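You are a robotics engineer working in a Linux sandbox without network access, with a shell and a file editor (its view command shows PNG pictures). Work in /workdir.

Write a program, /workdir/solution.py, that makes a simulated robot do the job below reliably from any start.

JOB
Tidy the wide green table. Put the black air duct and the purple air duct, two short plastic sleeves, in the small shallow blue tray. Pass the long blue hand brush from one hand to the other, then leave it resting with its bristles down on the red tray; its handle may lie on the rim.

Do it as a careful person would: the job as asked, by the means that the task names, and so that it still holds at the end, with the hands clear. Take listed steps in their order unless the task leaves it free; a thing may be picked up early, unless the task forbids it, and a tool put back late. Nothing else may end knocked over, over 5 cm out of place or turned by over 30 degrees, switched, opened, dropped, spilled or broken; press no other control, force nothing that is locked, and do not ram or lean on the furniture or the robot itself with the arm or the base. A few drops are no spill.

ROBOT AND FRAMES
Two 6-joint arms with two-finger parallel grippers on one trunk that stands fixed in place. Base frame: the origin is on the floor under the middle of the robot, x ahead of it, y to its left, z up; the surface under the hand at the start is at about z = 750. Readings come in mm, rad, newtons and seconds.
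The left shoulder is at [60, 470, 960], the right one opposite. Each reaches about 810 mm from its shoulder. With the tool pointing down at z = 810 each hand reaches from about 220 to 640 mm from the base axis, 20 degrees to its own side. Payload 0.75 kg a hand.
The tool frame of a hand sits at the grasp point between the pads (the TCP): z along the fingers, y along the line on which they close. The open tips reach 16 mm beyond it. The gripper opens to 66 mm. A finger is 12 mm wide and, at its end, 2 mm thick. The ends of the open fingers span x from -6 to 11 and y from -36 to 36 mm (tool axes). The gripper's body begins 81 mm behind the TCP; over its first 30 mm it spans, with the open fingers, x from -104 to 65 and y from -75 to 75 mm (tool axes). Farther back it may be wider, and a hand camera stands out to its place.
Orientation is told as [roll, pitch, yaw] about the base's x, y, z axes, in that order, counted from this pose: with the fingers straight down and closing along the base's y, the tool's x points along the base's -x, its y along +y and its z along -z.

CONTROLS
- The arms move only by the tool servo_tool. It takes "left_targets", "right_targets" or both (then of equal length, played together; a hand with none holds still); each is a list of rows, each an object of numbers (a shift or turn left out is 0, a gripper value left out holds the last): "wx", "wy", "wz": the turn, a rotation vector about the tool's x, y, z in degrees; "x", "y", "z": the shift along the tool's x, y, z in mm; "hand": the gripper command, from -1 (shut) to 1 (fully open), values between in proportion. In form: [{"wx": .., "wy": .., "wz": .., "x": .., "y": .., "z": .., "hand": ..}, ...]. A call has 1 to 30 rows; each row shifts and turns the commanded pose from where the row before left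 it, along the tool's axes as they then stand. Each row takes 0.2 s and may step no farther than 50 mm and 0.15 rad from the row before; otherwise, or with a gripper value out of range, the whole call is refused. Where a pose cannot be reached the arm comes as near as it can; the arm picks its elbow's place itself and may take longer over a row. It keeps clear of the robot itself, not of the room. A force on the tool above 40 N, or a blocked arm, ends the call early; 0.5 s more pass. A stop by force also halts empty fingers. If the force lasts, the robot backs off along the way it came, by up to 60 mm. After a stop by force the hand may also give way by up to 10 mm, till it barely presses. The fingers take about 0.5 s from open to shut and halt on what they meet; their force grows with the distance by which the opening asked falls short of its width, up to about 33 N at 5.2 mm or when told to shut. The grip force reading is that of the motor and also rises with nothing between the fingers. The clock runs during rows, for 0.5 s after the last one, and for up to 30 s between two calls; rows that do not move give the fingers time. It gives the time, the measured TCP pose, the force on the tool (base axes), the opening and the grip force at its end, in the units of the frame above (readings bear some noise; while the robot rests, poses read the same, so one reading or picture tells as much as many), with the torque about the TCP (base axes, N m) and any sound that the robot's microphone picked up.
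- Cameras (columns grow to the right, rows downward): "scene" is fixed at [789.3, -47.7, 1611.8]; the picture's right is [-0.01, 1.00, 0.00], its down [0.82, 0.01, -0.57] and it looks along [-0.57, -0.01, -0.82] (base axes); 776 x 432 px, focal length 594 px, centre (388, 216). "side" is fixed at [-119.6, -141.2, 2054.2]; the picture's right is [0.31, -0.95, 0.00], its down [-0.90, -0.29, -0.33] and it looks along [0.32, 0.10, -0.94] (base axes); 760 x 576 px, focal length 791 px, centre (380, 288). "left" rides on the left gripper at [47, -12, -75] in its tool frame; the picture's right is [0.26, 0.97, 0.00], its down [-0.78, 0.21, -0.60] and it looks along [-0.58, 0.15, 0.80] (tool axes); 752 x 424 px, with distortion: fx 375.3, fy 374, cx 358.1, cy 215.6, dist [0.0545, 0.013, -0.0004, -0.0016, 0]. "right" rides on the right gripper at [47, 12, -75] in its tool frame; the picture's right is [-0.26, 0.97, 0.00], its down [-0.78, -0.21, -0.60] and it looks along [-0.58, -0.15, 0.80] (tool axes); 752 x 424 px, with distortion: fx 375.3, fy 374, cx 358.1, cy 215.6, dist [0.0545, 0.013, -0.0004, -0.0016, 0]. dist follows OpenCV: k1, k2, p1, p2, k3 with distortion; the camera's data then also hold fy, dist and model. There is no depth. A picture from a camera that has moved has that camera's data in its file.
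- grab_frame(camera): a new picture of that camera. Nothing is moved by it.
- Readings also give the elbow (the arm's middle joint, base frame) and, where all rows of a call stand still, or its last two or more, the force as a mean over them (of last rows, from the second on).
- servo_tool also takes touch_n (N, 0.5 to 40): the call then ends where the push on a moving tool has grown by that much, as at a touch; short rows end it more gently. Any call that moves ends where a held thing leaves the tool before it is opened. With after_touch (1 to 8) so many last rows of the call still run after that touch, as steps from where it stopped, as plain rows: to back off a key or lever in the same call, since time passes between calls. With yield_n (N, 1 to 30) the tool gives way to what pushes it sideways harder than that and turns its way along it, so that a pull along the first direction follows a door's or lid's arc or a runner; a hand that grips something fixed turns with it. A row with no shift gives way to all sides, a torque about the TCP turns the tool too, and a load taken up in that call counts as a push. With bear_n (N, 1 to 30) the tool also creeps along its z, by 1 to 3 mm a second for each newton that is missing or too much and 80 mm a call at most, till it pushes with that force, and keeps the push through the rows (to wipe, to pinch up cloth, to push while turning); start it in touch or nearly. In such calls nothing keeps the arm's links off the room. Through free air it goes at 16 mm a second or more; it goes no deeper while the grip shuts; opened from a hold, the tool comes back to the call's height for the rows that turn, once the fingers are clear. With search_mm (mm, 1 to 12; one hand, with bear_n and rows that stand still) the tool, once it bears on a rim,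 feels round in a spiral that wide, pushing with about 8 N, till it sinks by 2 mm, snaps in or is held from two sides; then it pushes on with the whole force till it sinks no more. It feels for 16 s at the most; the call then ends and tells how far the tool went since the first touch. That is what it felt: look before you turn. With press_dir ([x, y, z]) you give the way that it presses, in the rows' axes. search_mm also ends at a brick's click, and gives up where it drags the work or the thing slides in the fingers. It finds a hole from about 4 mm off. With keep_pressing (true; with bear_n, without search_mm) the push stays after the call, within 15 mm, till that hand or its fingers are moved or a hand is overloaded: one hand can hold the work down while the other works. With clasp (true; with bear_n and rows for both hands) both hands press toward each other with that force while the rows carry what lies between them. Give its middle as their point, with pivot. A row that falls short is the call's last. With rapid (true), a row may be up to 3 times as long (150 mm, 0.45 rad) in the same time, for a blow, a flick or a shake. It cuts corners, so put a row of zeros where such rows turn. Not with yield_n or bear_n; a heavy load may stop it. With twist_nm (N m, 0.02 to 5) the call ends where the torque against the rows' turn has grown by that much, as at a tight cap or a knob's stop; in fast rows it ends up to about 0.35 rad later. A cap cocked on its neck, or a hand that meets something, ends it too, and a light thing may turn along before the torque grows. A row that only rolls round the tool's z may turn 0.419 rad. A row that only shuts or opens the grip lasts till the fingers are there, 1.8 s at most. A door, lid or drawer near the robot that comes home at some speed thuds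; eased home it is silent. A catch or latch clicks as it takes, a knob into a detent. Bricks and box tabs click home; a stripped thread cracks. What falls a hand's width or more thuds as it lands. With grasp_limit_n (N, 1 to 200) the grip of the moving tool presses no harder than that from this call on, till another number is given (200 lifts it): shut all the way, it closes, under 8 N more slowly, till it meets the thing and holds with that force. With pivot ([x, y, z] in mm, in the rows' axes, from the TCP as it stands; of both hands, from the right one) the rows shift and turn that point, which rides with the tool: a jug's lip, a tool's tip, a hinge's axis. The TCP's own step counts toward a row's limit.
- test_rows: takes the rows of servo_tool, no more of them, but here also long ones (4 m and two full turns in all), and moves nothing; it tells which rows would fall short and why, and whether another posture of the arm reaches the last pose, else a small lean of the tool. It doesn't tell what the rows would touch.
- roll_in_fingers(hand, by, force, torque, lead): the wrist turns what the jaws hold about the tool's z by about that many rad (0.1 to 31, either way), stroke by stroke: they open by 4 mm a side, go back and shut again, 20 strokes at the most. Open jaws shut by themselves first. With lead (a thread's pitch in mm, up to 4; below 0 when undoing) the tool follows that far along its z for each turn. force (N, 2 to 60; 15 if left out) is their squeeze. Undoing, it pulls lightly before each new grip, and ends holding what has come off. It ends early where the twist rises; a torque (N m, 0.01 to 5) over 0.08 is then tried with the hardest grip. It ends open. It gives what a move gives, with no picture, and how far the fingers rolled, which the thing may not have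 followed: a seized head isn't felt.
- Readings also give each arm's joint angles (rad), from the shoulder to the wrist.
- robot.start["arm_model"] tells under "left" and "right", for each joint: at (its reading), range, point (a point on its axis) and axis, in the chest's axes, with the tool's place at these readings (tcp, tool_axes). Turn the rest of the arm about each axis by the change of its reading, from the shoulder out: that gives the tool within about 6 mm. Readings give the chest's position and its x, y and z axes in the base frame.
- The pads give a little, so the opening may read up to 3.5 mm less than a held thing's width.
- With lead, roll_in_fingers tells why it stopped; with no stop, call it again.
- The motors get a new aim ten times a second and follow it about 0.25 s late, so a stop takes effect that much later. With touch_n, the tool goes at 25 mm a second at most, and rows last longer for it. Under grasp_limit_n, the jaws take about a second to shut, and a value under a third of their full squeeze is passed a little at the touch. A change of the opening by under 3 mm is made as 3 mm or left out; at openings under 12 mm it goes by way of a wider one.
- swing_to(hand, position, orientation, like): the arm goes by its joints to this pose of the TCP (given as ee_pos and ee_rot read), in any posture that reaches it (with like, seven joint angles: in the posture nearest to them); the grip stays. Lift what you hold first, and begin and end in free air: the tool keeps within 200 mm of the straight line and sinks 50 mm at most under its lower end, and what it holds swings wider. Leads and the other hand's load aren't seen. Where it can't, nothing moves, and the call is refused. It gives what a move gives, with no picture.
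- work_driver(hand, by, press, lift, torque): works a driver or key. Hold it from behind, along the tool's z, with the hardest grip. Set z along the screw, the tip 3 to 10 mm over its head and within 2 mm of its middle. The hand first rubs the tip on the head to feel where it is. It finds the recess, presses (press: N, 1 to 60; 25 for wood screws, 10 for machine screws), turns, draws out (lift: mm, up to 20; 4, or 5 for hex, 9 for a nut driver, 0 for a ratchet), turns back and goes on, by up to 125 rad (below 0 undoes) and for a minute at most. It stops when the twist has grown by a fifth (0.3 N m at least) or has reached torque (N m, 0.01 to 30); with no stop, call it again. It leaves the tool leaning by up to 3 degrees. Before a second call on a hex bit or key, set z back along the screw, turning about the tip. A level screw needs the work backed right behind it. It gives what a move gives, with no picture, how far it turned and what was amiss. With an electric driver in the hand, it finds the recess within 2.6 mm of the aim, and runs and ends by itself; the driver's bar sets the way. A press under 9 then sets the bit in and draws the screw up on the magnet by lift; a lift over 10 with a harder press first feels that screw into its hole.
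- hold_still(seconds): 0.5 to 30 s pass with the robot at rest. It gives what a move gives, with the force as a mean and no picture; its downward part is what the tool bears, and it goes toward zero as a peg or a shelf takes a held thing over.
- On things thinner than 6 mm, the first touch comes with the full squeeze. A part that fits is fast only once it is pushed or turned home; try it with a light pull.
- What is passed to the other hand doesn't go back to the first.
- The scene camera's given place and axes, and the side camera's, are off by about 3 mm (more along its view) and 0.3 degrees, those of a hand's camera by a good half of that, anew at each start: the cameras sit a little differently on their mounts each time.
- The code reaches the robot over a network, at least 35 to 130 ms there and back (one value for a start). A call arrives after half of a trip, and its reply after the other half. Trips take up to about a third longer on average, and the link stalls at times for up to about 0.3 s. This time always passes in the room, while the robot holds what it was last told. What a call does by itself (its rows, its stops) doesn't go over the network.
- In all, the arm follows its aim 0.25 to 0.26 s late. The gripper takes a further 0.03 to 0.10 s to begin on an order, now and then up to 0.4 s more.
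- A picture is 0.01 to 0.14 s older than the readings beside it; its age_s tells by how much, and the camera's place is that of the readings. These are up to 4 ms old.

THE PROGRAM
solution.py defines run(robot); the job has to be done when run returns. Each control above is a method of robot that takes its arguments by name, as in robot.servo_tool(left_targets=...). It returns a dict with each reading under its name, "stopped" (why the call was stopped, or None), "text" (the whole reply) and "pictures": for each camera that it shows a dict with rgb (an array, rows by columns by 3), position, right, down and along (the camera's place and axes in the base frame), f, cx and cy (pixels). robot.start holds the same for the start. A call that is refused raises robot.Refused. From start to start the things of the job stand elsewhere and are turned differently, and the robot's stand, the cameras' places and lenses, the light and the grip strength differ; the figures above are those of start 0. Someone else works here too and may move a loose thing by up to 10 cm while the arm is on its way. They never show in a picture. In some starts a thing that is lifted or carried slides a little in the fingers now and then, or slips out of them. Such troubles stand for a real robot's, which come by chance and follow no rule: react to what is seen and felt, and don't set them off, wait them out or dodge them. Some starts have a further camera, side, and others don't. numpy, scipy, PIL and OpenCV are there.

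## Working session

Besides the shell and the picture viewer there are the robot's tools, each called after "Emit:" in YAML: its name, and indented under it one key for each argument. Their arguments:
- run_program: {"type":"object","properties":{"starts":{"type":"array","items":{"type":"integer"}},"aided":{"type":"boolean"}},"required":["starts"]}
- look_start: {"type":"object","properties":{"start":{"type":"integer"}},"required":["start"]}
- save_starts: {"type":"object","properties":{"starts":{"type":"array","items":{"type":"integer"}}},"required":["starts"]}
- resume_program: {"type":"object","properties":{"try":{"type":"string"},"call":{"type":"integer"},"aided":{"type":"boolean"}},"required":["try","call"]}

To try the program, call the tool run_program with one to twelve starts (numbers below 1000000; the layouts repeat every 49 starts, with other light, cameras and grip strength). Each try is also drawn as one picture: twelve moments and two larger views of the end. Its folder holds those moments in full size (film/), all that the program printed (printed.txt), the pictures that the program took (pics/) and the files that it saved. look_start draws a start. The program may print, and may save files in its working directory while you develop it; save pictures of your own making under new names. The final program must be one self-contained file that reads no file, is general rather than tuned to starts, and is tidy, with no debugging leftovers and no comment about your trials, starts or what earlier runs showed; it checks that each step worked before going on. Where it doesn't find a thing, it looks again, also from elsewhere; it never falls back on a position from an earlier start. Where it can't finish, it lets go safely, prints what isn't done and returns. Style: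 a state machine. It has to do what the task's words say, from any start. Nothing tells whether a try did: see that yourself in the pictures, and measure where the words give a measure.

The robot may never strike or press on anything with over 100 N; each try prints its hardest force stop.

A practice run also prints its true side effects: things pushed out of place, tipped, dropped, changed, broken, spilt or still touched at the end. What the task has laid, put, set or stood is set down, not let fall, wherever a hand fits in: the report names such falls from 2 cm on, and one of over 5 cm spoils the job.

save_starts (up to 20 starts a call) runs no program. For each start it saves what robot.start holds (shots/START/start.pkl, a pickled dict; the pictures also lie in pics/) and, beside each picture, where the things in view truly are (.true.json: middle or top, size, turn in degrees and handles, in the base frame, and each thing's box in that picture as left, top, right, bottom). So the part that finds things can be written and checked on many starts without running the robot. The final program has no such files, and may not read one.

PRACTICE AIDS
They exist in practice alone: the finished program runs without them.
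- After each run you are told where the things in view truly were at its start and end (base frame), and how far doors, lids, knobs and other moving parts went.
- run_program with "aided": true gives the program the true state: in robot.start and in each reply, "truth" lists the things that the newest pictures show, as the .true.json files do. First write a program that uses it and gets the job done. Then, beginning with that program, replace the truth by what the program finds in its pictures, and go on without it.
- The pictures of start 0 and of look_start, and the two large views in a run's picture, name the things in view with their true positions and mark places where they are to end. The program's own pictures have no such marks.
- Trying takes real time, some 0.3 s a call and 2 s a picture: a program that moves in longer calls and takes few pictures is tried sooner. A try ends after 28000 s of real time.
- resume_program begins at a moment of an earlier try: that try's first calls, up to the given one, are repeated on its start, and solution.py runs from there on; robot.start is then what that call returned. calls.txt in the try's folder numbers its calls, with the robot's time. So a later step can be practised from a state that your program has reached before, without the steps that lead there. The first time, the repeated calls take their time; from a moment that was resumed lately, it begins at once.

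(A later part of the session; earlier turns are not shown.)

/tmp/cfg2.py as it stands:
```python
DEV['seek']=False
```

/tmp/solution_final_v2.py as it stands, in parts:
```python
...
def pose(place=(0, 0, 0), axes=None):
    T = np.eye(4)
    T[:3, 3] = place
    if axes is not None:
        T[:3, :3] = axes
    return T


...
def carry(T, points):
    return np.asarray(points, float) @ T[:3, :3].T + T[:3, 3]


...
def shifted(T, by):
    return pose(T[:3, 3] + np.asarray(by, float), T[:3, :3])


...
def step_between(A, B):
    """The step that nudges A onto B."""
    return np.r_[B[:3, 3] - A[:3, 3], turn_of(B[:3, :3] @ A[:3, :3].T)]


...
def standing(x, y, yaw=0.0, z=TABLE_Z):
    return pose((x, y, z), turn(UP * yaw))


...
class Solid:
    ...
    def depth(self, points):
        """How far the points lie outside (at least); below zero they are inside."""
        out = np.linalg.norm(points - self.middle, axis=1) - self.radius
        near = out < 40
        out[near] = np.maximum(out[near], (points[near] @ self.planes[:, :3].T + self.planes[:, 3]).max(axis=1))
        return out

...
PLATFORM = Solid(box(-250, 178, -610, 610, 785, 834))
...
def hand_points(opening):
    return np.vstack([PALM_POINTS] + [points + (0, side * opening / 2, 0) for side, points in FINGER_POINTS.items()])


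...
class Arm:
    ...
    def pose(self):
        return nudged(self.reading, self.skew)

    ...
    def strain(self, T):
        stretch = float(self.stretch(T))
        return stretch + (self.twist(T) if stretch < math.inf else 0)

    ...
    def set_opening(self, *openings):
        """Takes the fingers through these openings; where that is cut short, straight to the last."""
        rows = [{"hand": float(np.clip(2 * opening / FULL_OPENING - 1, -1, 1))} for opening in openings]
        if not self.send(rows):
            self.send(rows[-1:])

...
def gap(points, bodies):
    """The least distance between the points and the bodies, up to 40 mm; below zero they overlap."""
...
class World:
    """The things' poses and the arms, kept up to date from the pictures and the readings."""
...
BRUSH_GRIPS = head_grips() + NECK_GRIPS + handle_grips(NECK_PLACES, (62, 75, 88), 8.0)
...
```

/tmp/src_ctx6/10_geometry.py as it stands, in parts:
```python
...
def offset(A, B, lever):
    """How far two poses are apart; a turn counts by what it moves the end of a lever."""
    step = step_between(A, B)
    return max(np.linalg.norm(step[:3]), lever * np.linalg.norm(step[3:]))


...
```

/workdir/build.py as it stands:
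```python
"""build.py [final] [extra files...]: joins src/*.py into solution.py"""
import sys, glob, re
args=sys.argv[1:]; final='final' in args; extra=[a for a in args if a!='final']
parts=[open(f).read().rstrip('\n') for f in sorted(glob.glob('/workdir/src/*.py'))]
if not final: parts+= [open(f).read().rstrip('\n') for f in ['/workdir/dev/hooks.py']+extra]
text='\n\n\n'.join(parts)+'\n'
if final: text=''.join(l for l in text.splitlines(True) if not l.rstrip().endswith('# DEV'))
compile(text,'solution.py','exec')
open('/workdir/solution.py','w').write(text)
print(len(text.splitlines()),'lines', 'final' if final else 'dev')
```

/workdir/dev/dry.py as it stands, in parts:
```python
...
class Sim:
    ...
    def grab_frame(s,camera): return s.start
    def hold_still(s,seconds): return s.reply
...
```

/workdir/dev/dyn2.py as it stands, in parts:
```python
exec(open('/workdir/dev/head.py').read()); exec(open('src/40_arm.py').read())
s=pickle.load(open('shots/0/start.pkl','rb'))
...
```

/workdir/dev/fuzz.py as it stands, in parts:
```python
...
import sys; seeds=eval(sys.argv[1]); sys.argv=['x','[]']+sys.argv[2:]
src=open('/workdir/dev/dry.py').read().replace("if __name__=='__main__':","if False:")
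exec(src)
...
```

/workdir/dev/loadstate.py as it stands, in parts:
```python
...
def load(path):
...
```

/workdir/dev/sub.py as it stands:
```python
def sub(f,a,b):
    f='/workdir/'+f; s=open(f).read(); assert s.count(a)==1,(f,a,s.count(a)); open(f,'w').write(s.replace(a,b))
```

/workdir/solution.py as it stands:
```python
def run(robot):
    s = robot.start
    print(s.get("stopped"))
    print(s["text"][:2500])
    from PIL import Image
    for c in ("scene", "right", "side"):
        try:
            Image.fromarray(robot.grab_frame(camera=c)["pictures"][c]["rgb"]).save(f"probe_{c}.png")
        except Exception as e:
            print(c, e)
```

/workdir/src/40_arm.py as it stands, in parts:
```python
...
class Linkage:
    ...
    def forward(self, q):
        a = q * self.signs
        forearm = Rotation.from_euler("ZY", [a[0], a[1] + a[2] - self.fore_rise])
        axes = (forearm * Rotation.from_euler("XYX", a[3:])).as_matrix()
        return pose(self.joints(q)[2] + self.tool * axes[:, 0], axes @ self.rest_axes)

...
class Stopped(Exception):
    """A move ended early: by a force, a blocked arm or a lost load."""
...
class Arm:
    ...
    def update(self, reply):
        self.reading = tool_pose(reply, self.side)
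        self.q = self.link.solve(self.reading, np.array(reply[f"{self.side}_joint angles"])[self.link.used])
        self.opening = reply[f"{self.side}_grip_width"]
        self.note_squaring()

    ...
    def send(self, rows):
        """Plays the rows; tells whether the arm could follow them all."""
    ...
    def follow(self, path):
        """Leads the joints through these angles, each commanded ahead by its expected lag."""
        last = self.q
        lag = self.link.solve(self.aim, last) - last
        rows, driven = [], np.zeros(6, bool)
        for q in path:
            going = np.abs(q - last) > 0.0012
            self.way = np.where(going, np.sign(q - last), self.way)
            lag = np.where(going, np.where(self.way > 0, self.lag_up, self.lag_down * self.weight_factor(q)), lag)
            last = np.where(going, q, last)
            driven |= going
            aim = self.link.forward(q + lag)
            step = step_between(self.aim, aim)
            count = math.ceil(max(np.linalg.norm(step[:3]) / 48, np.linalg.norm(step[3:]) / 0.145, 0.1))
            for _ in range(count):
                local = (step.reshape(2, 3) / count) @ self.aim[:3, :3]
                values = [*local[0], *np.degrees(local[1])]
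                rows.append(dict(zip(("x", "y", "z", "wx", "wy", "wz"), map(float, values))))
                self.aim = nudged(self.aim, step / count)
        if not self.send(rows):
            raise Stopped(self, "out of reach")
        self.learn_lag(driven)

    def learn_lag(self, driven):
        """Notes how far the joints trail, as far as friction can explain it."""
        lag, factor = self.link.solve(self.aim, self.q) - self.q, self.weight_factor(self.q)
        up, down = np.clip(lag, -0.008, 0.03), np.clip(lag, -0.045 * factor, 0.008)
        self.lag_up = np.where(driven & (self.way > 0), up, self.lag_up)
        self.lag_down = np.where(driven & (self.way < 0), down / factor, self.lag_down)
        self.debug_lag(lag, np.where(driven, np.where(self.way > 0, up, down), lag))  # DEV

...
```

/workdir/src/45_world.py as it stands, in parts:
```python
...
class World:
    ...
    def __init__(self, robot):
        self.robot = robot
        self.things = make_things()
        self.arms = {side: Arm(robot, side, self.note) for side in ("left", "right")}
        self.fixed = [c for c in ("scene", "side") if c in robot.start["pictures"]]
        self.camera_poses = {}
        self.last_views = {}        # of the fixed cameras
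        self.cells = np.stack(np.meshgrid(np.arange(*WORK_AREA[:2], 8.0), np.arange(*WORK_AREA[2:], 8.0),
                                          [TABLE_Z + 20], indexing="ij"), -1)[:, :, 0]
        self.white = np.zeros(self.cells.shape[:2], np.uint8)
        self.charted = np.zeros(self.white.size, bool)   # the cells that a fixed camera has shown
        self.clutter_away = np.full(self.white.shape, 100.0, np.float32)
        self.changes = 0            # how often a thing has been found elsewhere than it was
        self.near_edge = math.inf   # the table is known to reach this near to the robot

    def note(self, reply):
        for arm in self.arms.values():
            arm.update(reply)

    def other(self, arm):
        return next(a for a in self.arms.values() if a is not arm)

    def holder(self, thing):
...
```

View /workdir/runs/049_start4001/probe_scene.png

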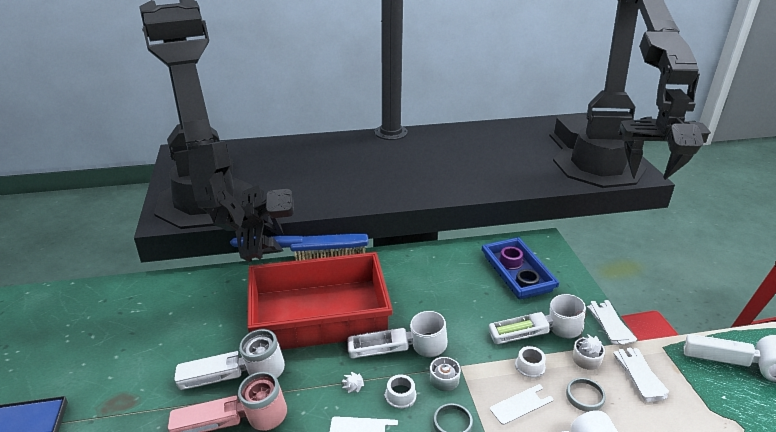

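```bash
cd /workdir && cp /tmp/solution_final_v2.py solution.py; cat src/20_models.py; sed -n 285,363p src/45_world.py; sed -n 1,50p src/50_plans.py; grep -l "robot's body" runs/*/log.txt | wc -l; grep -h "robot's body" runs/*/log.txt | cut -c1-220 | tail -30
```

```text
# ------------------------------------------------------------------ the things and the robot
# A thing's frame lies under its middle, on what it stands on, with x along its length.

DUCT_RADIUS, DUCT_HEIGHT = 22.5, 26.0
TRAY_FLOOR, TRAY_RIM = 4.0, 9.0   # the floor's height, the rim's width
BLUE_TRAY, RED_TRAY = (162.0, 92.0, 28.0), (252.0, 172.0, 70.0)
HANDLE_RADIUS, HEAD_HALF_WIDTH = 12.0, 17.4
HEAD_FRONT, BRUSH_BALANCE, HEAD_REAR, HANDLE_END = -142.0, -35.0, 19.0, 142.0
BRUSH_BLOCKS = [("straw", (-138, -16, 0), (14, 16, 44.4)),   # the brush, roughly: each block's colour and two corners
                ("blue", (HEAD_FRONT, -16, 45), (HEAD_REAR, 16, 59)),
                ("blue", (0, -10.5, 49), (70, 10.5, 71)), ("blue", (70, -10, 54), (139, 10, 75))]


def duct_shape(colour):
    sleeve = np.vstack([ring(DUCT_RADIUS, 0), ring(DUCT_RADIUS, 24.4), ring(21.8, DUCT_HEIGHT)])
    flange = np.vstack([ring(25.6, 0), ring(25.6, 4)])
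    return Shape(colour, [sleeve, flange])


def tray_shape(colour, length, width, height):
    a, b = length / 2 - 0.3, width / 2 - 0.3
    lip = np.vstack([box(-a, a, -b, b, height - 13.5, height - 1),
                     box(1 - a, a - 1, 1 - b, b - 1, height - 1, height)])
    return Shape(colour, [lip, box(6.4 - a, a - 6.4, 6.4 - b, b - 6.4, 0, height - 12)], spacing=6.0)


def tray_walls(length, width, height):
    a, b = length / 2, width / 2
    walls = [box(-a, a, -b, b, 0, TRAY_FLOOR)]
    for s in (-1, 1):
        walls += [box(s * a, s * (a - TRAY_RIM), -b, b, 0, height), box(-a, a, s * b, s * (b - TRAY_RIM), 0, height)]
    return [Solid(w) for w in walls]


def handle_axis(x):
    """The point of the handle's axis at x, in the brush's frame."""
    return np.array([x, 0.0, 57.5 + 0.069 * x])


def brush_shape():
    head = [(x, s * (half - inset), z)
            for z, inset in ((44.4, 2.7), (47.1, 0), (56.6, 0), (59.3, 2.7))
            for x, half in ((HEAD_FRONT + inset, 12.6), (-106, HEAD_HALF_WIDTH), (HEAD_REAR - inset, HEAD_HALF_WIDTH))
            for s in (-1, 1)]
    sections = [(-3, 11.7, 11.0), (18, 11.7, 12.6), (60, 12.1, 12.6), (108, 11.3, 12.4),
                (130, 10.7, 9.0), (138, 8.0, 6.7), (HANDLE_END, 3.2, 2.7)]
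    handle = np.vstack([handle_axis(x) + ring(1, 0, 16)[:, [2, 0, 1]] * (0, wide, high)
                        for x, wide, high in sections])
    return Shape("blue", [np.array(head), handle], plain=[box(-138, 14, -16, 16, 0, 44.4)])


def finger_solid(side):
    """A finger in the tool frame, as it stands with the gripper shut."""
    tip, root = box(0, 10.5, 0, side * 2, 15, 15), box(-25, 24, 0, side * 28, -52, -52)
    return Solid(np.vstack([tip, root]))


FINGERS = {side: (finger_solid(side), Solid(box(-26, 30, 0, side * 42, -81, -48))) for side in (-1, 1)}
PALM = [Solid(box(-36, 36, -62, 62, -120, -81)), Solid(box(-104, -30, -27, 27, -135, -81)),
        Solid(box(30, 65, -24, 24, -111, -66)), Solid(box(-36, 36, -38, 38, -225, -120))]
PLATFORM = Solid(box(-250, 178, -610, 610, 785, 834))


def hand_bodies(opening, with_palm=True):
    """The hand's bodies with their poses in the tool frame."""
    bodies = [(s, pose((0, side * opening / 2, 0))) for side, solids in FINGERS.items() for s in solids]
    return bodies + [(s, np.eye(4)) for s in PALM] * with_palm


FINGER_POINTS = {side: np.vstack([tip.surface(4.0), root.surface(12.0)]) for side, (tip, root) in FINGERS.items()}
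PALM_POINTS = np.vstack([s.surface(13.0) for s in PALM])


@cache
def hand_points(opening):
    return np.vstack([PALM_POINTS] + [points + (0, side * opening / 2, 0) for side, points in FINGER_POINTS.items()])


def link_solid(a, b, radius):
    return Solid(np.vstack([p + box(-1, 1, -1, 1, -1, 1) * radius for p in (a, b)]))


class Thing:
    """A thing of the job: its shape, its top's plan for the search, and where it is thought to be."""

    def __init__(self, name, shape, plan, top, period, middle=(0, 0, 0), attitudes=(), size=None):
        self.name, self.shape, self.top, self.period = name, shape, top, period
        self.plan = plan                      # convex polygons
        self.middle = np.array(middle, float)
        self.attitudes = attitudes            # the ways in which it can lie
        self.size = size                      # a tray's length, width and height
        self.obstacle = tray_walls(*size) if size else shape.solids
        self.points = np.vstack([s.surface(10.0) for s in shape.solids])
        self.pose, self.doubt = None, ROUGH
        self.askew = False                    # it may lie in any way and on anything
        self.not_at = []                      # places where it was sought in vain
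        self.witnesses = []                   # the fixed cameras' pictures of it since it fell

    def set_on(self, spot, attitude):
        """Its pose, turned so, with its middle over a spot and its lowest point on it."""
        x, y, _ = attitude @ self.middle
        return spot @ pose((-x, -y, -(self.points @ attitude[2]).min()), attitude)

    def inset(self, points):
        """How far the points lie within a tray's outer edge, seen from above."""
        return (np.array(self.size[:2]) / 2 - np.abs(carry(inverse(self.pose), points)[..., :2])).min(axis=-1)


def make_things():
    def rectangle(x0, x1, half):
        return np.array([(x0, -half), (x1, -half), (x1, half), (x0, half)])

    things = [Thing(f"{colour} tray", tray_shape(colour, *size), [rectangle(-size[0] / 2, size[0] / 2, size[1] / 2)],
                    size[2] - 4, math.pi, size=size)
              for colour, size in (("red", RED_TRAY), ("blue", BLUE_TRAY))]
    rolled = [turn(UP * yaw) @ turn((k * math.pi / 2, 0, 0)) for yaw in (0, math.pi) for k in range(4)]
    things.append(Thing("brush", brush_shape(),
                        [rectangle(HEAD_FRONT, HEAD_REAR, HEAD_HALF_WIDTH), rectangle(0, HANDLE_END, HANDLE_RADIUS)],
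                        57.0, 2 * math.pi, (BRUSH_BALANCE, 0, 52), rolled))
    tipped = [np.eye(3), UPSIDE_DOWN] + [turn(UP * k * math.pi / 4) @ turn((0, math.pi / 2, 0)) for k in range(8)]
    things += [Thing(f"{colour} duct", duct_shape(colour), [ring(DUCT_RADIUS, 0)[:, :2]], 18.0, 0.0,
                     (0, 0, DUCT_HEIGHT / 2), tipped)
               for colour in ("purple", "black")]
    return {t.name: t for t in things}
            if self.changes == changes:
                break
        if not any(g.confirmed() for g in guesses.values()):
            view.pose = expected
        return view, guesses, expected, play

    def look(self, arm, target=None, anew=False):
        """Takes a picture with a hand's camera, to learn the hand's true pose and the things' poses.

        Tells whether the target is there: True, False, or None where the picture leaves it open.
        """
        view, guesses, expected, play = self.bearings(arm)
        marks = {t: g for t, g in guesses.items() if g.confirmed()}
        if target and not (target in marks or target.askew or self.holder(target)):
            T = self.find_near(view, target)
            if T is not None:
                marks[target] = guesses[target] = Guess(target, T, at_rest(target, T, 6.0, 0.05))
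        if marks:
            fit(view, list(marks.values()), play, (4, 3, 3), expected)
            arm.skew = step_between(arm.reading, view.pose @ inverse(arm.camera))
            arm.skew_known = True
        for thing, guess in marks.items():
            thing.pose, thing.doubt = guess.pose, SURE if guess.seen > 0.3 * guess.whole else thing.doubt
        if target and target.askew and not self.holder(target):
            found = self.seek(view, target) if anew else None
            T = found[0] if found else target.pose
            if T is not None:
                guesses[target] = self.refine(view, target, T, (10, 6, 4, 3), at_rest(target, T, 5.0, 0.05))
                target.pose = guesses[target].pose if guesses[target].confirmed() else target.pose
        for holder in self.arms.values():
            if holder.load:
                guesses[holder.load] = self.track(view, holder, *((1.0, 0.01) if holder is arm else (5.0, 0.03)))
        if not self.loads():
            self.note_clutter(view, fixed=False)
        self.debug(view, list(guesses.values()), arm)  # DEV
        guess = guesses.get(target)
        return None if guess is None else True if guess.confirmed() else False if guess.refuted() else None

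    def get_clear(self, arm):
        """Takes a hand aslant out from under whatever is over it or over its load."""
        points, bodies = arm.points(arm.pose), self.around(arm)
        if overhung(points, bodies):
            slants = [UP + lean * heading(k * math.pi / 4) for lean in (0.5, 1.0, 2.0) for k in range(8)]
            way = max([UP] + [w for w in slants if arm.strain(shifted(arm.pose, 30 * w)) < math.inf],
                      key=lambda w: min(room_to_rise(points, bodies, w), 14) - 2 * np.linalg.norm(w))
            height = next((h for h in (15, 30, 45) if room_to_rise(points + h * way, bodies) > 10), 60)
            self.debug_clear(arm, way, height)  # DEV
            arm.move(shifted(arm.pose, height * way), pace=8.0)

    def travel(self, arm, goal):
        """Takes a hand to a pose, as low as the things and the other arm allow."""
        self.get_clear(arm)
        bodies, pace = self.around(arm), 24.0 if arm.load else 40.0

        def room(T):
            points = arm.points(T)
            return min(gap(points, bodies), self.clutter_gap(points), points[:, 2].min() - TABLE_Z)

        def raised(T, level):
            return shifted(T, UP * max(level - T[2, 3], 0.0))

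        def routes():
            for level in min(arm.pose[2, 3], goal[2, 3]) + np.array([0, 15, 30, 45, 60, 80, 100, 130, 170, 220]):
                start, end = raised(arm.pose, level), raised(goal, level)
                for path in arm.ways(arm.link.solve(arm.as_read(start), arm.q), end, pace):
                    yield min(room(T) for T in [start] + [arm.pose_at(q) for q in path]), start, path, end

        best = None
        for route in routes():
            best = route if best is None or route[0] > best[0] + 2 else best
            if best[0] >= TRAVEL_ROOM:
                break
        _, start, path, end = best
        self.debug_route(arm, best)  # DEV
        if start[2, 3] > arm.pose[2, 3] + 1:
            arm.move(start, pace / 2)
        arm.follow(path)
        if end[2, 3] > goal[2, 3] + 1:
            arm.move(goal, pace / 2)
# ------------------------------------------------------------------ choosing grips and places
# Each plan is the cheapest of many options; costs stand for a stretched arm, little room and the like.

DUCT_WIDTH, HEAD_WIDTH, NECK_WIDTH = 2 * DUCT_RADIUS, 2 * HEAD_HALF_WIDTH, 2 * HANDLE_RADIUS
MOST_COST = 70.0   # a plan that costs more is not worth trying
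STAND_OFF = 36.0   # how far short of a grip the hand takes its last look
MEETING_Z = TABLE_Z + RED_TRAY[2] + 32


class Grip:
    """A way to hold a thing: the tool's pose in the thing's frame, and the width between the pads."""

    def __init__(self, point, axes, depth, width, cost, sag=0.0, end=None, roll=0.0):
        self.held = pose(point, axes) @ pose((-0.5, 0.0, depth - 15.0))   # once the pads have squared the thing up
        self.pose = pose(point, turn((roll, 0, 0)) @ axes) @ pose((-0.5, 0.0, depth - 15.0))
        self.width, self.cost = width, cost
        self.sag = sag   # the angle by which the thing may sink
        self.end = end   # the brush's end toward which the hand leans


def cheapest(options, further_cost, limit=MOST_COST):
    """The option of the least total cost, from (first cost, option) pairs: (cost, option), or (inf, None)."""
    best = math.inf, None
    for cost, option in sorted(options, key=lambda pair: pair[0]):
        if cost >= limit:
            break
        cost += further_cost(option)
        if cost < limit:
            best, limit = (cost, option), cost
    return best


def no_cost(_):
    return 0.0


def crowding(world, points, but=None):
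    """The cost of the hand's points being near other things; inf where they are in one."""
    room = min(gap(points, world.in_the_way(but)), gap(points, [(PLATFORM, np.eye(4), 0.0)]) - 3)
    if room < -5 or (points[:, 2] - TABLE_Z).min() < 2:
        return math.inf
    return short_of(room, 9, 2.5) + short_of(world.clutter_gap(points), 10, 8)


def duct_grips(duct):
    """Grips across the sleeve, from above, however the duct lies."""
    axis, back = duct.pose[:3, 2], duct.pose[:3, :3].T
    yaws = math.atan2(axis[1], axis[0]) + np.radians(np.arange(-180, 180, 15))
    for yaw, lean in product(yaws, (-20, 0, 10, 20, 30, 40, 48)):
        axes = tool_axes(yaw, math.radians(lean))
0
```

```bash
cd /workdir && grep -h "out of reach" runs/*/log.txt | cut -c1-230 | sed 's/^\[[^]]*\]//' | awk '{$1="";$2="";$3="";print}' | sed 's/[0-9.]\+/N/g' | sort | uniq -c | sort -rn | head; cat > /tmp/probe_guard.py <<'EOF'
def run(robot):
    import pickle
    w = World(robot); arm = w.arms['right']
    rng = np.random.default_rng(0)
    out = []
    brush = standing(212, -273, math.radians(-94))
    plat = [(PLATFORM, np.eye(4), 0.0)]
    for n in range(260):
        g = BRUSH_GRIPS[rng.integers(len(BRUSH_GRIPS))]
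        for _ in range(200):
            B = standing(rng.uniform(195, 260), rng.uniform(-330, -200), math.radians(rng.uniform(-110, -70)))
            T = B @ g.pose
            d = gap(carry(T, hand_points(arm.opening)), plat)
            if -4 < d < 26 and arm.strain(T) < math.inf: break
            g = BRUSH_GRIPS[rng.integers(len(BRUSH_GRIPS))]
        rows, P = [], arm.reading
        for Q in (shifted(T, (60, 0, 130)), T):
            s = step_between(P, Q); local = s.reshape(2, 3) @ P[:3, :3]
            rows.append(dict(zip(("x", "y", "z", "wx", "wy", "wz"), map(float, [*local[0], *np.degrees(local[1])])))); P = Q
        r = robot.test_rows(right_targets=rows)
        out.append((T, d, r['text'], arm.opening))
        if n < 6: print(round(d, 1), r['text'][:300])
        if n == 129:
            arm.set_opening(40.0)
    pickle.dump(out, open('guard.pkl', 'wb'))
EOF
cat /tmp/solution_final_v2.py /tmp/probe_guard.py > solution.py
```

```text
      1    left hand out of reach, approached as far as the arm can: row N (row N: the arm is stretched; short by N mm and N rad)
```

Emit:
run_program:
  starts: [4001]
  aided: true

```text
start 4001: the program ran to its end; ended at 18 s after 261 calls; force stops 0; side effects: none; picture: runs/050_start4001/film.png
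truly, at the start (base frame, mm): air duct middle [284.0, 70.0, 763.0], turned -14.0 degrees; blue tray middle [323.0, 171.0, 764.0], turned -172.0 degrees; air duct middle [327.0, -65.0, 763.0], turned -118.0 degrees; hand brush middle [212.0, -273.0, 789.0], turned 86.0 degrees; red reject tray middle [375.0, -250.0, 785.0], turned -90.0 degrees; trim ring middle [500.0, -358.0, 816.0], turned -90.0 degrees; air duct middle [500.0, -356.0, 799.0], turned -90.0 degrees; impeller middle [500.0, -356.0, 797.0], turned -90.0 degrees; fan power button middle [476.0, 145.0, 773.0], slid to -0.0 (shut 0.0, open 2.0); battery cell middle [495.0, 97.0, 768.0], turned -90.0 degrees; fan housing middle [495.0, 141.0, 774.0], turned -90.0 degrees; cell spring middle [495.0, 63.0, 763.0], slid to 1.3 (shut 0.0, open 3.0); motor core middle [500.0, -353.0, 772.0], turned -90.0 degrees; fan power button middle [481.0, -406.0, 773.0], slid to -0.0 (shut 0.0, open 2.0); trim ring middle [595.0, -358.0, 816.0], turned -90.0 degrees; hand fan middle [500.0, -410.0, 774.0], turned -90.0 degrees
truly, at the end (base frame, mm): air duct middle [284.0, 70.0, 763.0], turned -14.0 degrees; blue tray middle [323.0, 171.0, 764.0], turned -172.0 degrees; air duct middle [327.0, -65.0, 763.0], turned -118.0 degrees; hand brush middle [212.0, -273.0, 789.0], turned 86.0 degrees; red reject tray middle [375.0, -250.0, 785.0], turned -90.0 degrees; trim ring middle [500.0, -358.0, 816.0], turned -90.0 degrees; air duct middle [500.0, -356.0, 799.0], turned -90.0 degrees; impeller middle [500.0, -356.0, 797.0], turned -90.0 degrees; fan power button middle [476.0, 145.0, 773.0], slid to -0.0 (shut 0.0, open 2.0); battery cell middle [495.0, 97.0, 768.0], turned -90.0 degrees; fan housing middle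 [495.0, 141.0, 774.0], turned -90.0 degrees; cell spring middle [495.0, 63.0, 763.0], slid to 1.3 (shut 0.0, open 3.0); motor core middle [500.0, -353.0, 772.0], turned -90.0 degrees; fan power button middle [481.0, -406.0, 773.0], slid to -0.0 (shut 0.0, open 2.0); trim ring middle [595.0, -358.0, 816.0], turned -90.0 degrees; hand fan middle [500.0, -410.0, 774.0], turned -90.0 degrees
truly, parts that move: fan power button slides from 0 (shut) to 2 (open) mm: -0 at the start, -0 to -0 on the way, -0 at the end; cell spring slides from 0 (shut) to 3 (open) mm: 1.3 at the start, 1.3 to 1.3 on the way, 1.3 at the end
10.1 every row is in reach
-1.1 every row is in reach
-1.3 every row is in reach
-0.2 every row is in reach
1.1 every row is in reach
18.0 every row is in reach
```

```bash
cd /workdir && cp /tmp/solution_final_v2.py solution.py && export OMP_NUM_THREADS=1 OPENBLAS_NUM_THREADS=1 && python3 - <<'EOF'
import pickle, numpy as np, collections, re
import solution as S
out = pickle.load(open('runs/050_start4001/guard.pkl','rb'))
c = collections.Counter(re.sub(r'[0-9.]+','N',t)[:140] for _,_,t,_ in out)
for k,v in c.most_common(): print(v,k)
for T,d,t,o in sorted(out,key=lambda r:r[1]):
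    if 'every row' not in t: print(round(d,1), o, T[:3,3].round(0), T[:3,2].round(2), T[:3,0].round(2), t[:130])
T = S.pose([209.4,-317.4,817.4], S.Rotation.from_euler('xyz',[0.539,-0.419,1.187]).as_matrix()@S.TOOL_DOWN)
plat=[(S.PLATFORM,np.eye(4),0.)]
print('failing pose gap', S.gap(S.carry(T,S.hand_points(37.0)),plat), T.round(2))
p=S.carry(T,S.hand_points(37.0)); d=S.PLATFORM.depth(p); print(S.hand_points(37.0)[d.argmin()], p[d.argmin()])
EOF
```

```text
239 every row is in reach
10 right hand would fall short: row N (row N: the arm would meet the robot's body; short by N mm and N rad; no clear posture reaches the last p
5 right hand would fall short: row N, N (row N: the arm would meet the other arm; short by N mm and N rad; another posture of the arm reaches 
2 right hand would fall short: row N (row N: the arm would meet the other arm; short by N mm and N rad; another posture of the arm reaches the
2 right hand would fall short: row N (row N: joint N at its end (N is at the shoulder); short by N mm and N rad; another posture of the arm re
1 right hand would fall short: row N, N (row N: joint N at its end (N is at the shoulder); short by N mm and N rad; another posture of the arm
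1 right hand would fall short: row N, N (row N: joint N at its end (N is at the shoulder); short by N mm and N rad; no clear posture reaches t
-3.7 40.0 [ 215. -208.  804.] [ 0.   -0.34 -0.94] [ 0.   -0.94  0.34] right hand would fall short: row 2 (row 2: the arm would meet the robot's body; short by 4.0 mm and 0.0 rad; no clear posture reac
-3.6 65.9 [ 228. -227.  804.] [ 0.01 -0.17 -0.98] [ 0.08 -0.98  0.17] right hand would fall short: row 2 (row 2: the arm would meet the robot's body; short by 3.0 mm and 0.0 rad; no clear posture reac
-3.1 65.9 [ 226. -261.  804.] [-0.03  0.37 -0.93] [-0.08  0.92  0.37] right hand would fall short: row 2 (row 2: the arm would meet the robot's body; short by 4.0 mm and 0.0 rad; no clear posture reac
-3.1 65.9 [ 232. -181.  804.] [ 0.03  0.37 -0.93] [0.09 0.92 0.37] right hand would fall short: row 2 (row 2: the arm would meet the robot's body; short by 3.0 mm and 0.0 rad; no clear posture reac
-3.1 40.0 [ 221. -282.  804.] [ 0.11  0.36 -0.93] [0.26 0.89 0.37] right hand would fall short: row 2 (row 2: the arm would meet the robot's body; short by 4.0 mm and 0.0 rad; no clear posture reac
-3.0 40.0 [ 213. -282.  804.] [ 0.  0. -1.] [ 0.01 -1.    0.  ] right hand would fall short: row 2 (row 2: the arm would meet the robot's body; short by 3.0 mm and 0.0 rad; no clear posture reac
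-3.0 65.9 [ 220. -310.  813.] [-0.2   0.68 -0.71] [-0.16 -0.73 -0.66] right hand would fall short: row 2 (row 2: the arm would meet the robot's body; short by 4.0 mm and 0.0 rad; no clear posture reac
-2.9 40.0 [ 239. -200.  803.] [ 0.02 -0.87 -0.5 ] [-0.01  0.5  -0.87] right hand would fall short: row 2 (row 2: the arm would meet the robot's body; short by 6.0 mm and 0.0 rad; no clear posture reac
-2.7 40.0 [ 214. -295.  804.] [ 0.  0. -1.] [-0.03 -1.    0.  ] right hand would fall short: row 2 (row 2: the arm would meet the robot's body; short by 3.0 mm and 0.0 rad; no clear posture reac
-2.5 65.9 [ 232. -206.  804.] [ 0.06  0.18 -0.98] [-0.33 -0.92 -0.19] right hand would fall short: row 2 (row 2: the arm would meet the robot's body; short by 3.0 mm and 0.0 rad; no clear posture reac
-0.6 40.0 [ 232. -174.  803.] [-0.15 -0.85 -0.5 ] [-0.08 -0.49  0.87] right hand would fall short: row 1, 2 (row 1: joint 5 at its end (1 is at the shoulder); short by 7.0 mm and 0.052 rad; no clear p
-0.2 65.9 [ 252. -143.  803.] [-0.01 -0.87 -0.5 ] [-0.01 -0.5   0.87] right hand would fall short: row 1, 2 (row 1: the arm would meet the other arm; short by 40.0 mm and 0.279 rad; another posture of
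8.7 65.9 [ 258. -162.  803.] [-0.06 -0.86 -0.5 ] [ 0.04  0.5  -0.87] right hand would fall short: row 1 (row 1: the arm would meet the other arm; short by 10.0 mm and 0.087 rad; another posture of th
12.1 65.9 [254. -95. 803.] [-0.15 -0.48 -0.87] [-0.26 -0.83  0.5 ] right hand would fall short: row 1, 2 (row 1: the arm would meet the other arm; short by 16.0 mm and 0.07 rad; another posture of 
12.1 65.9 [ 255. -133.  803.] [-0.19 -0.85 -0.5 ] [ 0.11  0.49 -0.87] right hand would fall short: row 1, 2 (row 1: the arm would meet the other arm; short by 50.0 mm and 0.367 rad; another posture of
18.5 65.9 [ 261. -110.  804.] [-0.16 -0.62 -0.77] [ 0.19  0.74 -0.64] right hand would fall short: row 1, 2 (row 1: the arm would meet the other arm; short by 30.0 mm and 0.209 rad; another posture of
21.3 40.0 [ 260. -152.  803.] [-0.05 -0.86 -0.5 ] [-0.03 -0.5   0.87] right hand would fall short: row 1, 2 (row 1: joint 5 at its end (1 is at the shoulder); short by 28.0 mm and 0.192 rad; another p
21.4 40.0 [ 258. -174.  803.] [-0.1  -0.86 -0.5 ] [-0.06 -0.5   0.87] right hand would fall short: row 1 (row 1: joint 5 at its end (1 is at the shoulder); short by 7.0 mm and 0.052 rad; another postu
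22.2 40.0 [ 259. -138.  803.] [-0.08 -0.64 -0.77] [-0.1  -0.76  0.64] right hand would fall short: row 1 (row 1: the arm would meet the other arm; short by 7.0 mm and 0.035 rad; another posture of the
22.9 40.0 [ 275. -373.  813.] [ 0.12  0.7  -0.71] [ 0.52 -0.65 -0.55] right hand would fall short: row 2 (row 2: joint 6 at its end (1 is at the shoulder); short by 61.0 mm and 0.0 rad; another postur
24.8 40.0 [ 263. -122.  803.] [-0.06 -0.76 -0.64] [-0.05 -0.64  0.77] right hand would fall short: row 1, 2 (row 1: the arm would meet the other arm; short by 43.0 mm and 0.262 rad; another posture of
failing pose gap 3.3834705936546356 [[-3.400e-01 -8.700e-01 -3.500e-01  2.094e+02]
 [-8.500e-01  1.300e-01  5.200e-01 -3.174e+02]
 [-4.100e-01  4.700e-01 -7.800e-01  8.174e+02]
 [ 0.000e+00  0.000e+00  0.000e+00  1.000e+00]]
[14.76315789 28.71052632 -6.15789474] [ 181.38347059 -329.41521612  829.68305669]
```

```bash
cd /workdir && for f in $(grep -l "STOP" runs/0[2-4]*/log.txt); do awk -v f=$f '/==/{st=$0} /STOP/{split(st,a,"== "); s=$0; sub(/\|.*/,"",s); print f, substr(a[2],1,32), "::", substr(s,1,110)}' $f; done | sed 's#runs/##; s#/log.txt##' | tail -50; ls -d runs/0[2-4]* | wc -l
```

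```text
023_start16 present brush left 49r38N open 2 :: [ 18  27.7] STOP dropping brush present [398,-31,946]
023_start18 present brush left 49r38N open 2 :: [ 18  28.9] STOP dropping brush present [327,-70,944]
023_start20 present brush left 6r22F open 35 :: [ 19  34.1] STOP dropping brush present [348,-20,909]
023_start20 lay brush right -77f40F open 57. :: [ 75 117.9] STOP dropping brush lay [368,-117,903]
023_start23 present brush left 41r30N open 2 :: [ 20  27.6] STOP dropping brush present [427,11,944]
023_start27 present brush right -56f10F open :: [ 22  34.2] STOP dropping brush present [332,-147,899]
023_start27 lay brush left 55r43N open 21.6  :: [ 53  71.9] STOP dropping brush lay [389,-26,920]
023_start30 present brush left 6r22F open 35 :: [ 18  32.4] STOP dropping brush present [344,-60,904]
027_start2833 pick brush right 41r30Nr30 open  :: [166 275.9] STOP servo_tool stopped in row 2 (right hand): the force on the tool passed its limit at 40 N (the
027_start2833 pick brush right 55r43Nr15 open  :: [191 323.6] STOP servo_tool stopped in row 3 (right hand): the force on the tool passed its limit at 40 N (the
042_start3434  :: [ 12  17.0] STOP servo_tool stopped in row 1 (left hand): the force on the tool passed its limit at 40 N (the 
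147
```

```bash
cd /workdir && for f in $(grep -l "STOP" runs/0[01]*/log.txt runs/02[0-2]*/log.txt); do awk -v f=$f '/==/{st=$0} /STOP/{split(st,a,"== "); s=$0; sub(/\|.*/,"",s); print f, substr(a[2],1,26), "::", substr(s,1,100)}' $f; done | sed 's#runs/##; s#/log.txt##' | grep -v dropping | cut -c1-150 | tail -40; ls runs | wc -l; grep -h "SLID" runs/0[3-4]*/log.txt | sed 's/^\[[^]]*\]//' | tail -30
```

```text
008_start7 stow purple duct left None :: [ 51  60.5] STOP servo_tool stopped in row 3 (left hand): the held thing left the tool; the commande
010_start9 lay brush left front 45F o :: [ 77 131.3] STOP servo_tool stopped in row 1 (left hand): the force on the tool passed its limit at 
016_start32 lay brush left -97f40F ope :: [ 92 138.1] STOP servo_tool stopped in row 1 (left hand): the force on the tool passed its limit at 
016_start32 lay brush left -97f40F ope :: [ 95 142.0] STOP servo_tool stopped in row 1 (left hand): the force on the tool passed its limit at 
016_start32 lay brush left -97f40F ope :: [ 98 146.1] STOP servo_tool stopped in row 1 (left hand): the force on the tool passed its limit at 
016_start32 recover brush left -97f40F :: [100 148.9] STOP servo_tool stopped in row 3 (left hand): the force on the tool passed its limit at 
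016_start32 recover brush left -97f40F :: [102 151.8] STOP servo_tool stopped in row 3 (left hand): the force on the tool passed its limit at 
016_start32 recover brush left -97f40F :: [104 155.1] STOP servo_tool stopped in row 3 (left hand): the force on the tool passed its limit at 
016_start32 recover brush left -97f40F :: [106 158.0] STOP servo_tool stopped in row 3 (left hand): the force on the tool passed its limit at 
016_start32 recover brush left -97f40F :: [108 160.9] STOP servo_tool stopped in row 3 (left hand): the force on the tool passed its limit at 
016_start32 recover brush left -97f40F :: [110 163.8] STOP servo_tool stopped in row 3 (left hand): the force on the tool passed its limit at 
016_start32 lay brush left -97f40F ope :: [113 167.8] STOP servo_tool stopped in row 2 (left hand): the force on the tool passed its limit at 
016_start32 recover brush left -97f40F :: [115 171.1] STOP servo_tool stopped in row 3 (left hand): the force on the tool passed its limit at 
016_start32 lay brush left -97f40F ope :: [118 175.1] STOP servo_tool stopped in row 2 (left hand): the force on the tool passed its limit at 
016_start32 recover brush left -97f40F :: [120 178.3] STOP servo_tool stopped in row 3 (left hand): the force on the tool passed its limit at 
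016_start32 lay brush left -97f40F ope :: [123 182.1] STOP servo_tool stopped in row 3 (left hand): the force on the tool passed its limit at 
016_start32 put_aside brush left -97f4 :: [126 187.8] STOP servo_tool stopped in row 3 (left hand): the force on the tool passed its limit at 
016_start32 put_aside brush left -97f4 :: [129 193.2] STOP servo_tool stopped in row 2 (left hand): the force on the tool passed its limit at 
016_start32 put_aside brush left -97f4 :: [132 198.8] STOP servo_tool stopped in row 3 (left hand): the force on the tool passed its limit at 
016_start32 put_aside brush left -97f4 :: [135 204.2] STOP servo_tool stopped in row 2 (left hand): the force on the tool passed its limit at 
019_start16 pick purple duct left l5 o :: [151 304.4] STOP servo_tool stopped in row 2 (left hand): the force on the tool passed its limit at 
019_start16 approach brush right -56f2 :: [235 431.1] STOP servo_tool stopped in row 4 (right hand): the force on the tool passed its limit at
019_start16 pick brush right 41r30Nr45 :: [248 451.8] STOP servo_tool stopped in row 1 (right hand): the force on the tool passed its limit at
199
 SLID brush [2,-2,0] [0,12,-0]
 SLID brush [3,11,-9] [-1,-1,2]
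 SLID brush [5,-3,14] [1,-6,0]
 SLID brush [2,-2,0] [1,16,-0]
 SLID brush [-10,4,9] [-1,4,-1]
 SLID brush [-2,1,-4] [-0,11,0]
```

```bash
cd /workdir && cat dev/loadstate.py dev/dumpstate.py; grep -n "def short_of" -A4 src/10_geometry.py; grep -n "def offset" -A5 src/10_geometry.py; cat dev/sub.py; cut -c1-170 runs/048_start4001/log.txt | sed -n '/approach brush/,/present/p' | head -30
```

```text
import sys, glob, time, pickle
for f in sorted(glob.glob('/workdir/src/*.py')): exec(compile(open(f).read(), f, 'exec'))
np.set_printoptions(precision=1, suppress=True, linewidth=170)
def I(v): return '[' + ','.join(f'{x:.0f}' for x in v) + ']'
def desc(g):
    if g is None: return 'None'
    z=g.pose[:3,2]
    if not g.end: return f"l{np.degrees(np.arccos(-z[2])):.0f}"
    fl='F' if g.pose[0,0]*(1 if g.end=='front' else -1)>0 else 'N'
    return f"{g.pose[0,3]:.0f}{g.end[0]}{np.degrees(np.arcsin(abs(z[0]))):.0f}{fl}"+(f"r{np.degrees(np.arctan2(z[1],-z[2])):.0f}" if abs(z[1])>.01 else '')
for n in 'debug debug_seek debug_route debug_clear debug_state debug_miss'.split(): setattr(World,n,lambda *a:None)
World.debug_plans=lambda s,p: print('  plans',[f"{a.side}:{c:.1f} {desc(g)}" for c,g,a in p])
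def load(path):
    import os
    d=pickle.load(open(path,'rb'))
    start=d['start'] or pickle.load(open(sorted(glob.glob(os.path.dirname(path)+'/state_*.pkl'))[0],'rb'))['start']
    class R: pass
    r=R(); r.start=start
    job=Job(r); w=job.world
    for n,t in d['things'].items(): w.things[n].__dict__.update(t)
    for s,a in d['arms'].items(): w.arms[s].__dict__.update(a); w.arms[s].load=a['load'] and w.things[a['load']]
    w.white,w.clutter_away,w.near_edge=d['white'],d['clutter_away'],d['near_edge']
    job.thing=w.things[d['thing']]; job.arm=d['arm'] and w.arms[d['arm']]; job.grip=None if d['grip'] is None else BRUSH_GRIPS[d['grip']]
    job.giver=d['giver'] and w.arms[d['giver']]; job.taker=d['taker'] and w.arms[d['taker']]
    return job,w
def dump_job(job, name):
    w = job.world
    th = {n: {k: getattr(t, k) for k in ('pose', 'doubt', 'askew')} for n, t in w.things.items()}
    ar = {s: {**{k: getattr(a, k) for k in ('reading', 'q', 'opening', 'skew', 'grip', 'sag', 'troubles', 'aim')}, 'load': a.load and a.load.name} for s, a in w.arms.items()}
    _pickle.dump(dict(things=th, arms=ar, white=w.white, clutter_away=w.clutter_away, near_edge=w.near_edge, thing=job.thing.name, arm=job.arm and job.arm.side,
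                      grip=BRUSH_GRIPS.index(job.grip) if job.grip in BRUSH_GRIPS else None, giver=job.giver and job.giver.side, taker=job.taker and job.taker.side,
                      start={k: v for k, v in job.robot.start.items() if k != 'truth'} if DEV.get('first', True) else None), open(name, 'wb'))
    DEV['first'] = False
_dbg_state = World.debug_state
def _dumping_state(self, job, state):
    _dbg_state(self, job, state)
    if state.__name__ in ('approach', 'shift', 'present', 'lay') and job.thing is job.brush: dump_job(job, f"state_{DEV['calls']:03d}_{state.__name__}.pkl")
World.debug_state = _dumping_state
71:def short_of(value, wanted, scale):
72-    """A cost that grows as a value falls short of what is wanted."""
73-    return (np.maximum(wanted - value, 0.0) / scale) ** 2
74-
75-
48:def offset(A, B, lever):
49-    """How far two poses are apart; a turn counts by what it moves the end of a lever."""
50-    step = step_between(A, B)
51-    return max(np.linalg.norm(step[:3]), lever * np.linalg.norm(step[3:]))
52-
53-
def sub(f,a,b):
    f='/workdir/'+f; s=open(f).read(); assert s.count(a)==1,(f,a,s.count(a)); open(f,'w').write(s.replace(a,b))
[ 62  81.0] == approach brush left l20 open 57.4 65.9
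[ 62  81.0] plans left:42.9 -113f30F;
[ 62  81.0] plans right:41.1 41r30Nr-26;
[ 62  81.0] plans left:inf None;
[ 62  81.0] plans right:inf None;
[ 62  81.0] route left room 40 from [304,226,870] to [340,400,980] 10
[ 63 115.6] route right room 30 from [341,-402,982] to [241,-383,881] 9
[ 65 118.5] pic 24 suspect r[239,-381,882]sk[0,0,0][0,0,0] rede[2,1,0]67/69 blue[2,2,-0]89/100 brue[1,0,0]p-0r0(p0t0)122/124 pure[2,0,-0]19/19 blake[1,2,0]11/21?
[ 65 118.5] pic 25 scene rede[2,1,0]134/166 blue[1,2,-0]77/78 brue[2,1,0]p-0r-0(p0t0)148/163 pure[2,0,-0]2/14? blake[1,2,-0]11/30?
[ 65 118.5] pic 26 side rede[2,1,0]161/161 blue[2,2,-0]29/29 brue[2,-0,0]p-0r-0(p0t0)163/164 pure[2,1,-0]4/4?
[ 67 118.5] pic 27  r[241,-378,881]sk[2,3,-1][2,-2,3] rede[2,1,0]64/69 blue[2,2,-0]86/100 brue[1,0,0]p-0r0(p0t0)122/124 pure[2,-0,-0]19/19 blake[1,2,0]11/21?
[ 67 118.5] == pick brush right 41r30Nr-26 open 57.4 65.9
[ 70 122.1] pic 28 suspect r[227,-336,843]sk[2,3,-1][2,-2,3] rede[2,1,0]34/36 blue[2,2,-0]87/88 brue[1,-0,0]p0r0(p0t0)117/118 pure[2,-0,-0]20/20 blake[1,3,0]11/20?
[ 70 122.1] pic 29 scene rede[2,1,0]134/166 blue[1,2,-0]93/93 brue[2,0,0]p-0r-0(p0t0)124/140 pure[3,0,-0]25/30 blake[1,2,0]6/30?
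[ 70 122.1] pic 30 side rede[2,0,0]161/161 blue[3,2,-0]88/88 brue[1,0,0]p-0r-0(p0t0)162/163 pure[2,1,-0]23/24 blake[1,2,0]19/25
[ 72 122.1] pic 31  r[227,-336,843]sk[2,2,-1][2,-2,3] rede[2,1,0]34/36 blue[2,2,-0]86/88 brue[1,-0,0]p0r0(p0t0)117/118 pure[2,0,-0]19/20 blake[1,3,0]11/20?
[ 74 124.7] pic 32 suspect r[220,-328,832]sk[2,2,-1][2,-2,3] rede[2,1,0]29/31 blue[2,2,-0]79/85 brue[1,-0,0]p0r0(p0t0)117/118 pure[3,1,0]20/20 blake[1,3,0]11/20?
[ 74 124.7] pic 33 scene rede[2,1,0]133/166 blue[1,2,-0]93/93 brue[2,0,0]p0r0(p0t0)112/112 pure[3,0,-0]23/30 blake[1,2,0]5/30?
[ 74 124.7] pic 34 side rede[2,0,0]132/132 blue[3,2,-0]88/88 brue[1,-0,0]p0r0(p0t0)134/136 pure[2,1,-0]23/24 blake[1,2,0]19/25
[ 76 124.7] pic 35  r[220,-329,832]sk[2,1,-2][2,-2,3] rede[2,1,0]29/31 blue[2,2,-0]79/85 brue[1,-0,0]p0r0(p0t0)117/118 pure[3,1,0]19/20 blake[1,3,0]11/20?
[ 78 127.5] pic 36 suspect r[212,-314,814]sk[2,1,-2][2,-2,3] rede[2,0,0]24/24 blue[2,3,-0]47/61 brue[1,0,0]p-0r0(p0t0)103/103 pure[2,1,-0]18/19 blake[1,2,0]10/15?
[ 78 127.5] pic 37 scene rede[2,1,0]133/166 blue[1,2,-0]93/93 brue[1,0,-0]p0r0(p0t0)108/108 pure[3,1,0]23/30 blake[1,2,0]2/30?
[ 78 127.5] pic 38 side rede[2,1,0]129/129 blue[3,2,-0]88/88 brue[1,-1,0]p0r0(p0t0)118/118 pure[2,1,0]23/24 blake[1,2,0]19/25
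[ 80 127.5] pic 39  r[212,-314,814]sk[2,1,-1][2,-2,3] rede[2,0,0]23/24 blue[2,3,-0]46/61 brue[1,0,0]p-0r0(p0t0)103/103 pure[2,1,0]18/19 blake[1,2,0]10/15?
[ 82 131.0] == choose brush right 41r30Nr-26 open 57.4 27.4
[ 82 131.0] == present brush right 41r30Nr-26 open 57.4 27.4
```

```bash
cd /workdir && export OMP_NUM_THREADS=1 OPENBLAS_NUM_THREADS=1 && cp -r src /tmp/src_v2 && cat > /tmp/p21.py <<'EOF'
import sys; sys.path.insert(0,'/workdir/dev')
from sub import sub
sub('src/40_arm.py', '''        if not self.send(rows):
            raise Stopped(self, "out of reach")
        self.learn_lag(driven)
''', '''        if self.send(rows):
            self.learn_lag(driven)
        elif offset(self.reading, self.link.forward(path[-1]), 100) > 10:
            raise Stopped(self, "out of reach")
''')
sub('src/45_world.py', '''        self.near_edge = math.inf   # the table is known to reach this near to the robot

    def note(self, reply):
        for arm in self.arms.values():
            arm.update(reply)
''', '''        self.near_edge = math.inf   # the table is known to reach this near to the robot
        self.platform_margin = 3.0  # grows when the robot stops a hand short of its own body

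    def note(self, reply):
        for arm in self.arms.values():
            arm.update(reply)
        if "robot's body" in reply["text"]:
            self.platform_margin = min(self.platform_margin + 1.5, 9.0)
''')
sub('src/50_plans.py', '''gap(points, [(PLATFORM, np.eye(4), 0.0)]) - 3)''', '''gap(points, [(PLATFORM, np.eye(4), 0.0)]) - world.platform_margin)''')
EOF
python3 /tmp/p21.py && grep -n "platform_margin" src/*.py | awk '{print length($0), $0}' | cut -c1-200; ls shots | head -3; ls shots | wc -l; python3 - <<'EOF'
import pickle
d=pickle.load(open('/workdir/runs/048_start4001/'+sorted(__import__('os').listdir('/workdir/runs/048_start4001'))[-1],'rb')) if False else None
import glob
f=sorted(glob.glob('/workdir/runs/048_start4001/state_*.pkl')); print(f)
d=pickle.load(open(f[0],'rb')); print(d['start'].keys())
EOF
```

```text
112 src/45_world.py:69:        self.platform_margin = 3.0  # grows when the robot stops a hand short of its own body
90 src/45_world.py:75:            self.platform_margin = min(self.platform_margin + 1.5, 9.0)
136 src/50_plans.py:39:    room = min(gap(points, world.in_the_way(but)), gap(points, [(PLATFORM, np.eye(4), 0.0)]) - world.platform_margin)
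0
1
10
49
['/workdir/runs/048_start4001/state_062_approach.pkl', '/workdir/runs/048_start4001/state_082_present.pkl', '/workdir/runs/048_start4001/state_090_present.pkl', '/workdir/runs/048_start4001/state_113_lay.pkl']
dict_keys(['stopped', 'text', 'time_s', 'left_ee_pos', 'left_ee_rot', 'left_ft_force', 'left_torque', 'left_grip_width', 'left_finger_force', 'left_joint angles', 'left_elbow', 'right_ee_pos', 'right_ee_rot', 'right_ft_force', 'right_torque', 'right_grip_width', 'right_finger_force', 'right_joint angles', 'right_elbow', 'chest position', 'chest axes', 'pictures', 'arm_model'])
```

```bash
cd /workdir && export OMP_NUM_THREADS=1 OPENBLAS_NUM_THREADS=1 && python3 - <<'EOF'
import json, glob
rows=[]
for s in range(49):
    f=glob.glob(f'shots/{s}/pics/*scene*.true.json')[0]
    d=json.load(open(f)); d=d['things'] if isinstance(d,dict) else d
    b=[t for t in d if t['name']=='hand brush'][0]; r=[t for t in d if t['name']=='red reject tray'][0]
    rows.append((b['centre'][0], s, b['centre'][1], {k:v for k,v in b.items() if 'yaw' in k or 'turn' in k}, r['centre'][:2]))
for r in sorted(rows)[:12]: print(r)
EOF
cat > /tmp/resume_wrap.py <<'EOF'
_run_plain = run
def run(robot):
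    first = _pickle.load(open('/workdir/runs/048_start4001/state_062_approach.pkl', 'rb'))['start']
    robot.start.setdefault('arm_model', first['arm_model'])
    robot.start.update(robot.hold_still(seconds=0.5))
    robot.start['pictures'] = {c: robot.grab_frame(camera=c)['pictures'][c] for c in ('scene', 'side', 'left', 'right')}
    _run_plain(robot)
EOF
python3 build.py /tmp/cfg2.py /tmp/resume_wrap.py
```

```text
(210.0, 40, -139.0, {'yaw': -90.0}, [325.0, -200.0])
(212.0, 32, -273.0, {'yaw': 86.0}, [375.0, -250.0])
(217.0, 41, -96.0, {'yaw': -82.0}, [375.0, -150.0])
(218.0, 29, -36.0, {'yaw': -80.0}, [375.0, -200.0])
(223.0, 15, -248.0, {'yaw': 81.0}, [375.0, -200.0])
(227.0, 24, -109.0, {'yaw': -90.0}, [375.0, -200.0])
(228.0, 26, -227.0, {'yaw': -88.0}, [375.0, -250.0])
(230.0, 31, -259.0, {'yaw': -95.0}, [375.0, -250.0])
(230.0, 35, -68.0, {'yaw': -91.0}, [375.0, -200.0])
(234.0, 37, -175.0, {'yaw': -98.0}, [375.0, -200.0])
(235.0, 47, -285.0, {'yaw': 96.0}, [375.0, -200.0])
(237.0, 22, -374.0, {'yaw': 98.0}, [375.0, -250.0])
2234 lines dev
```

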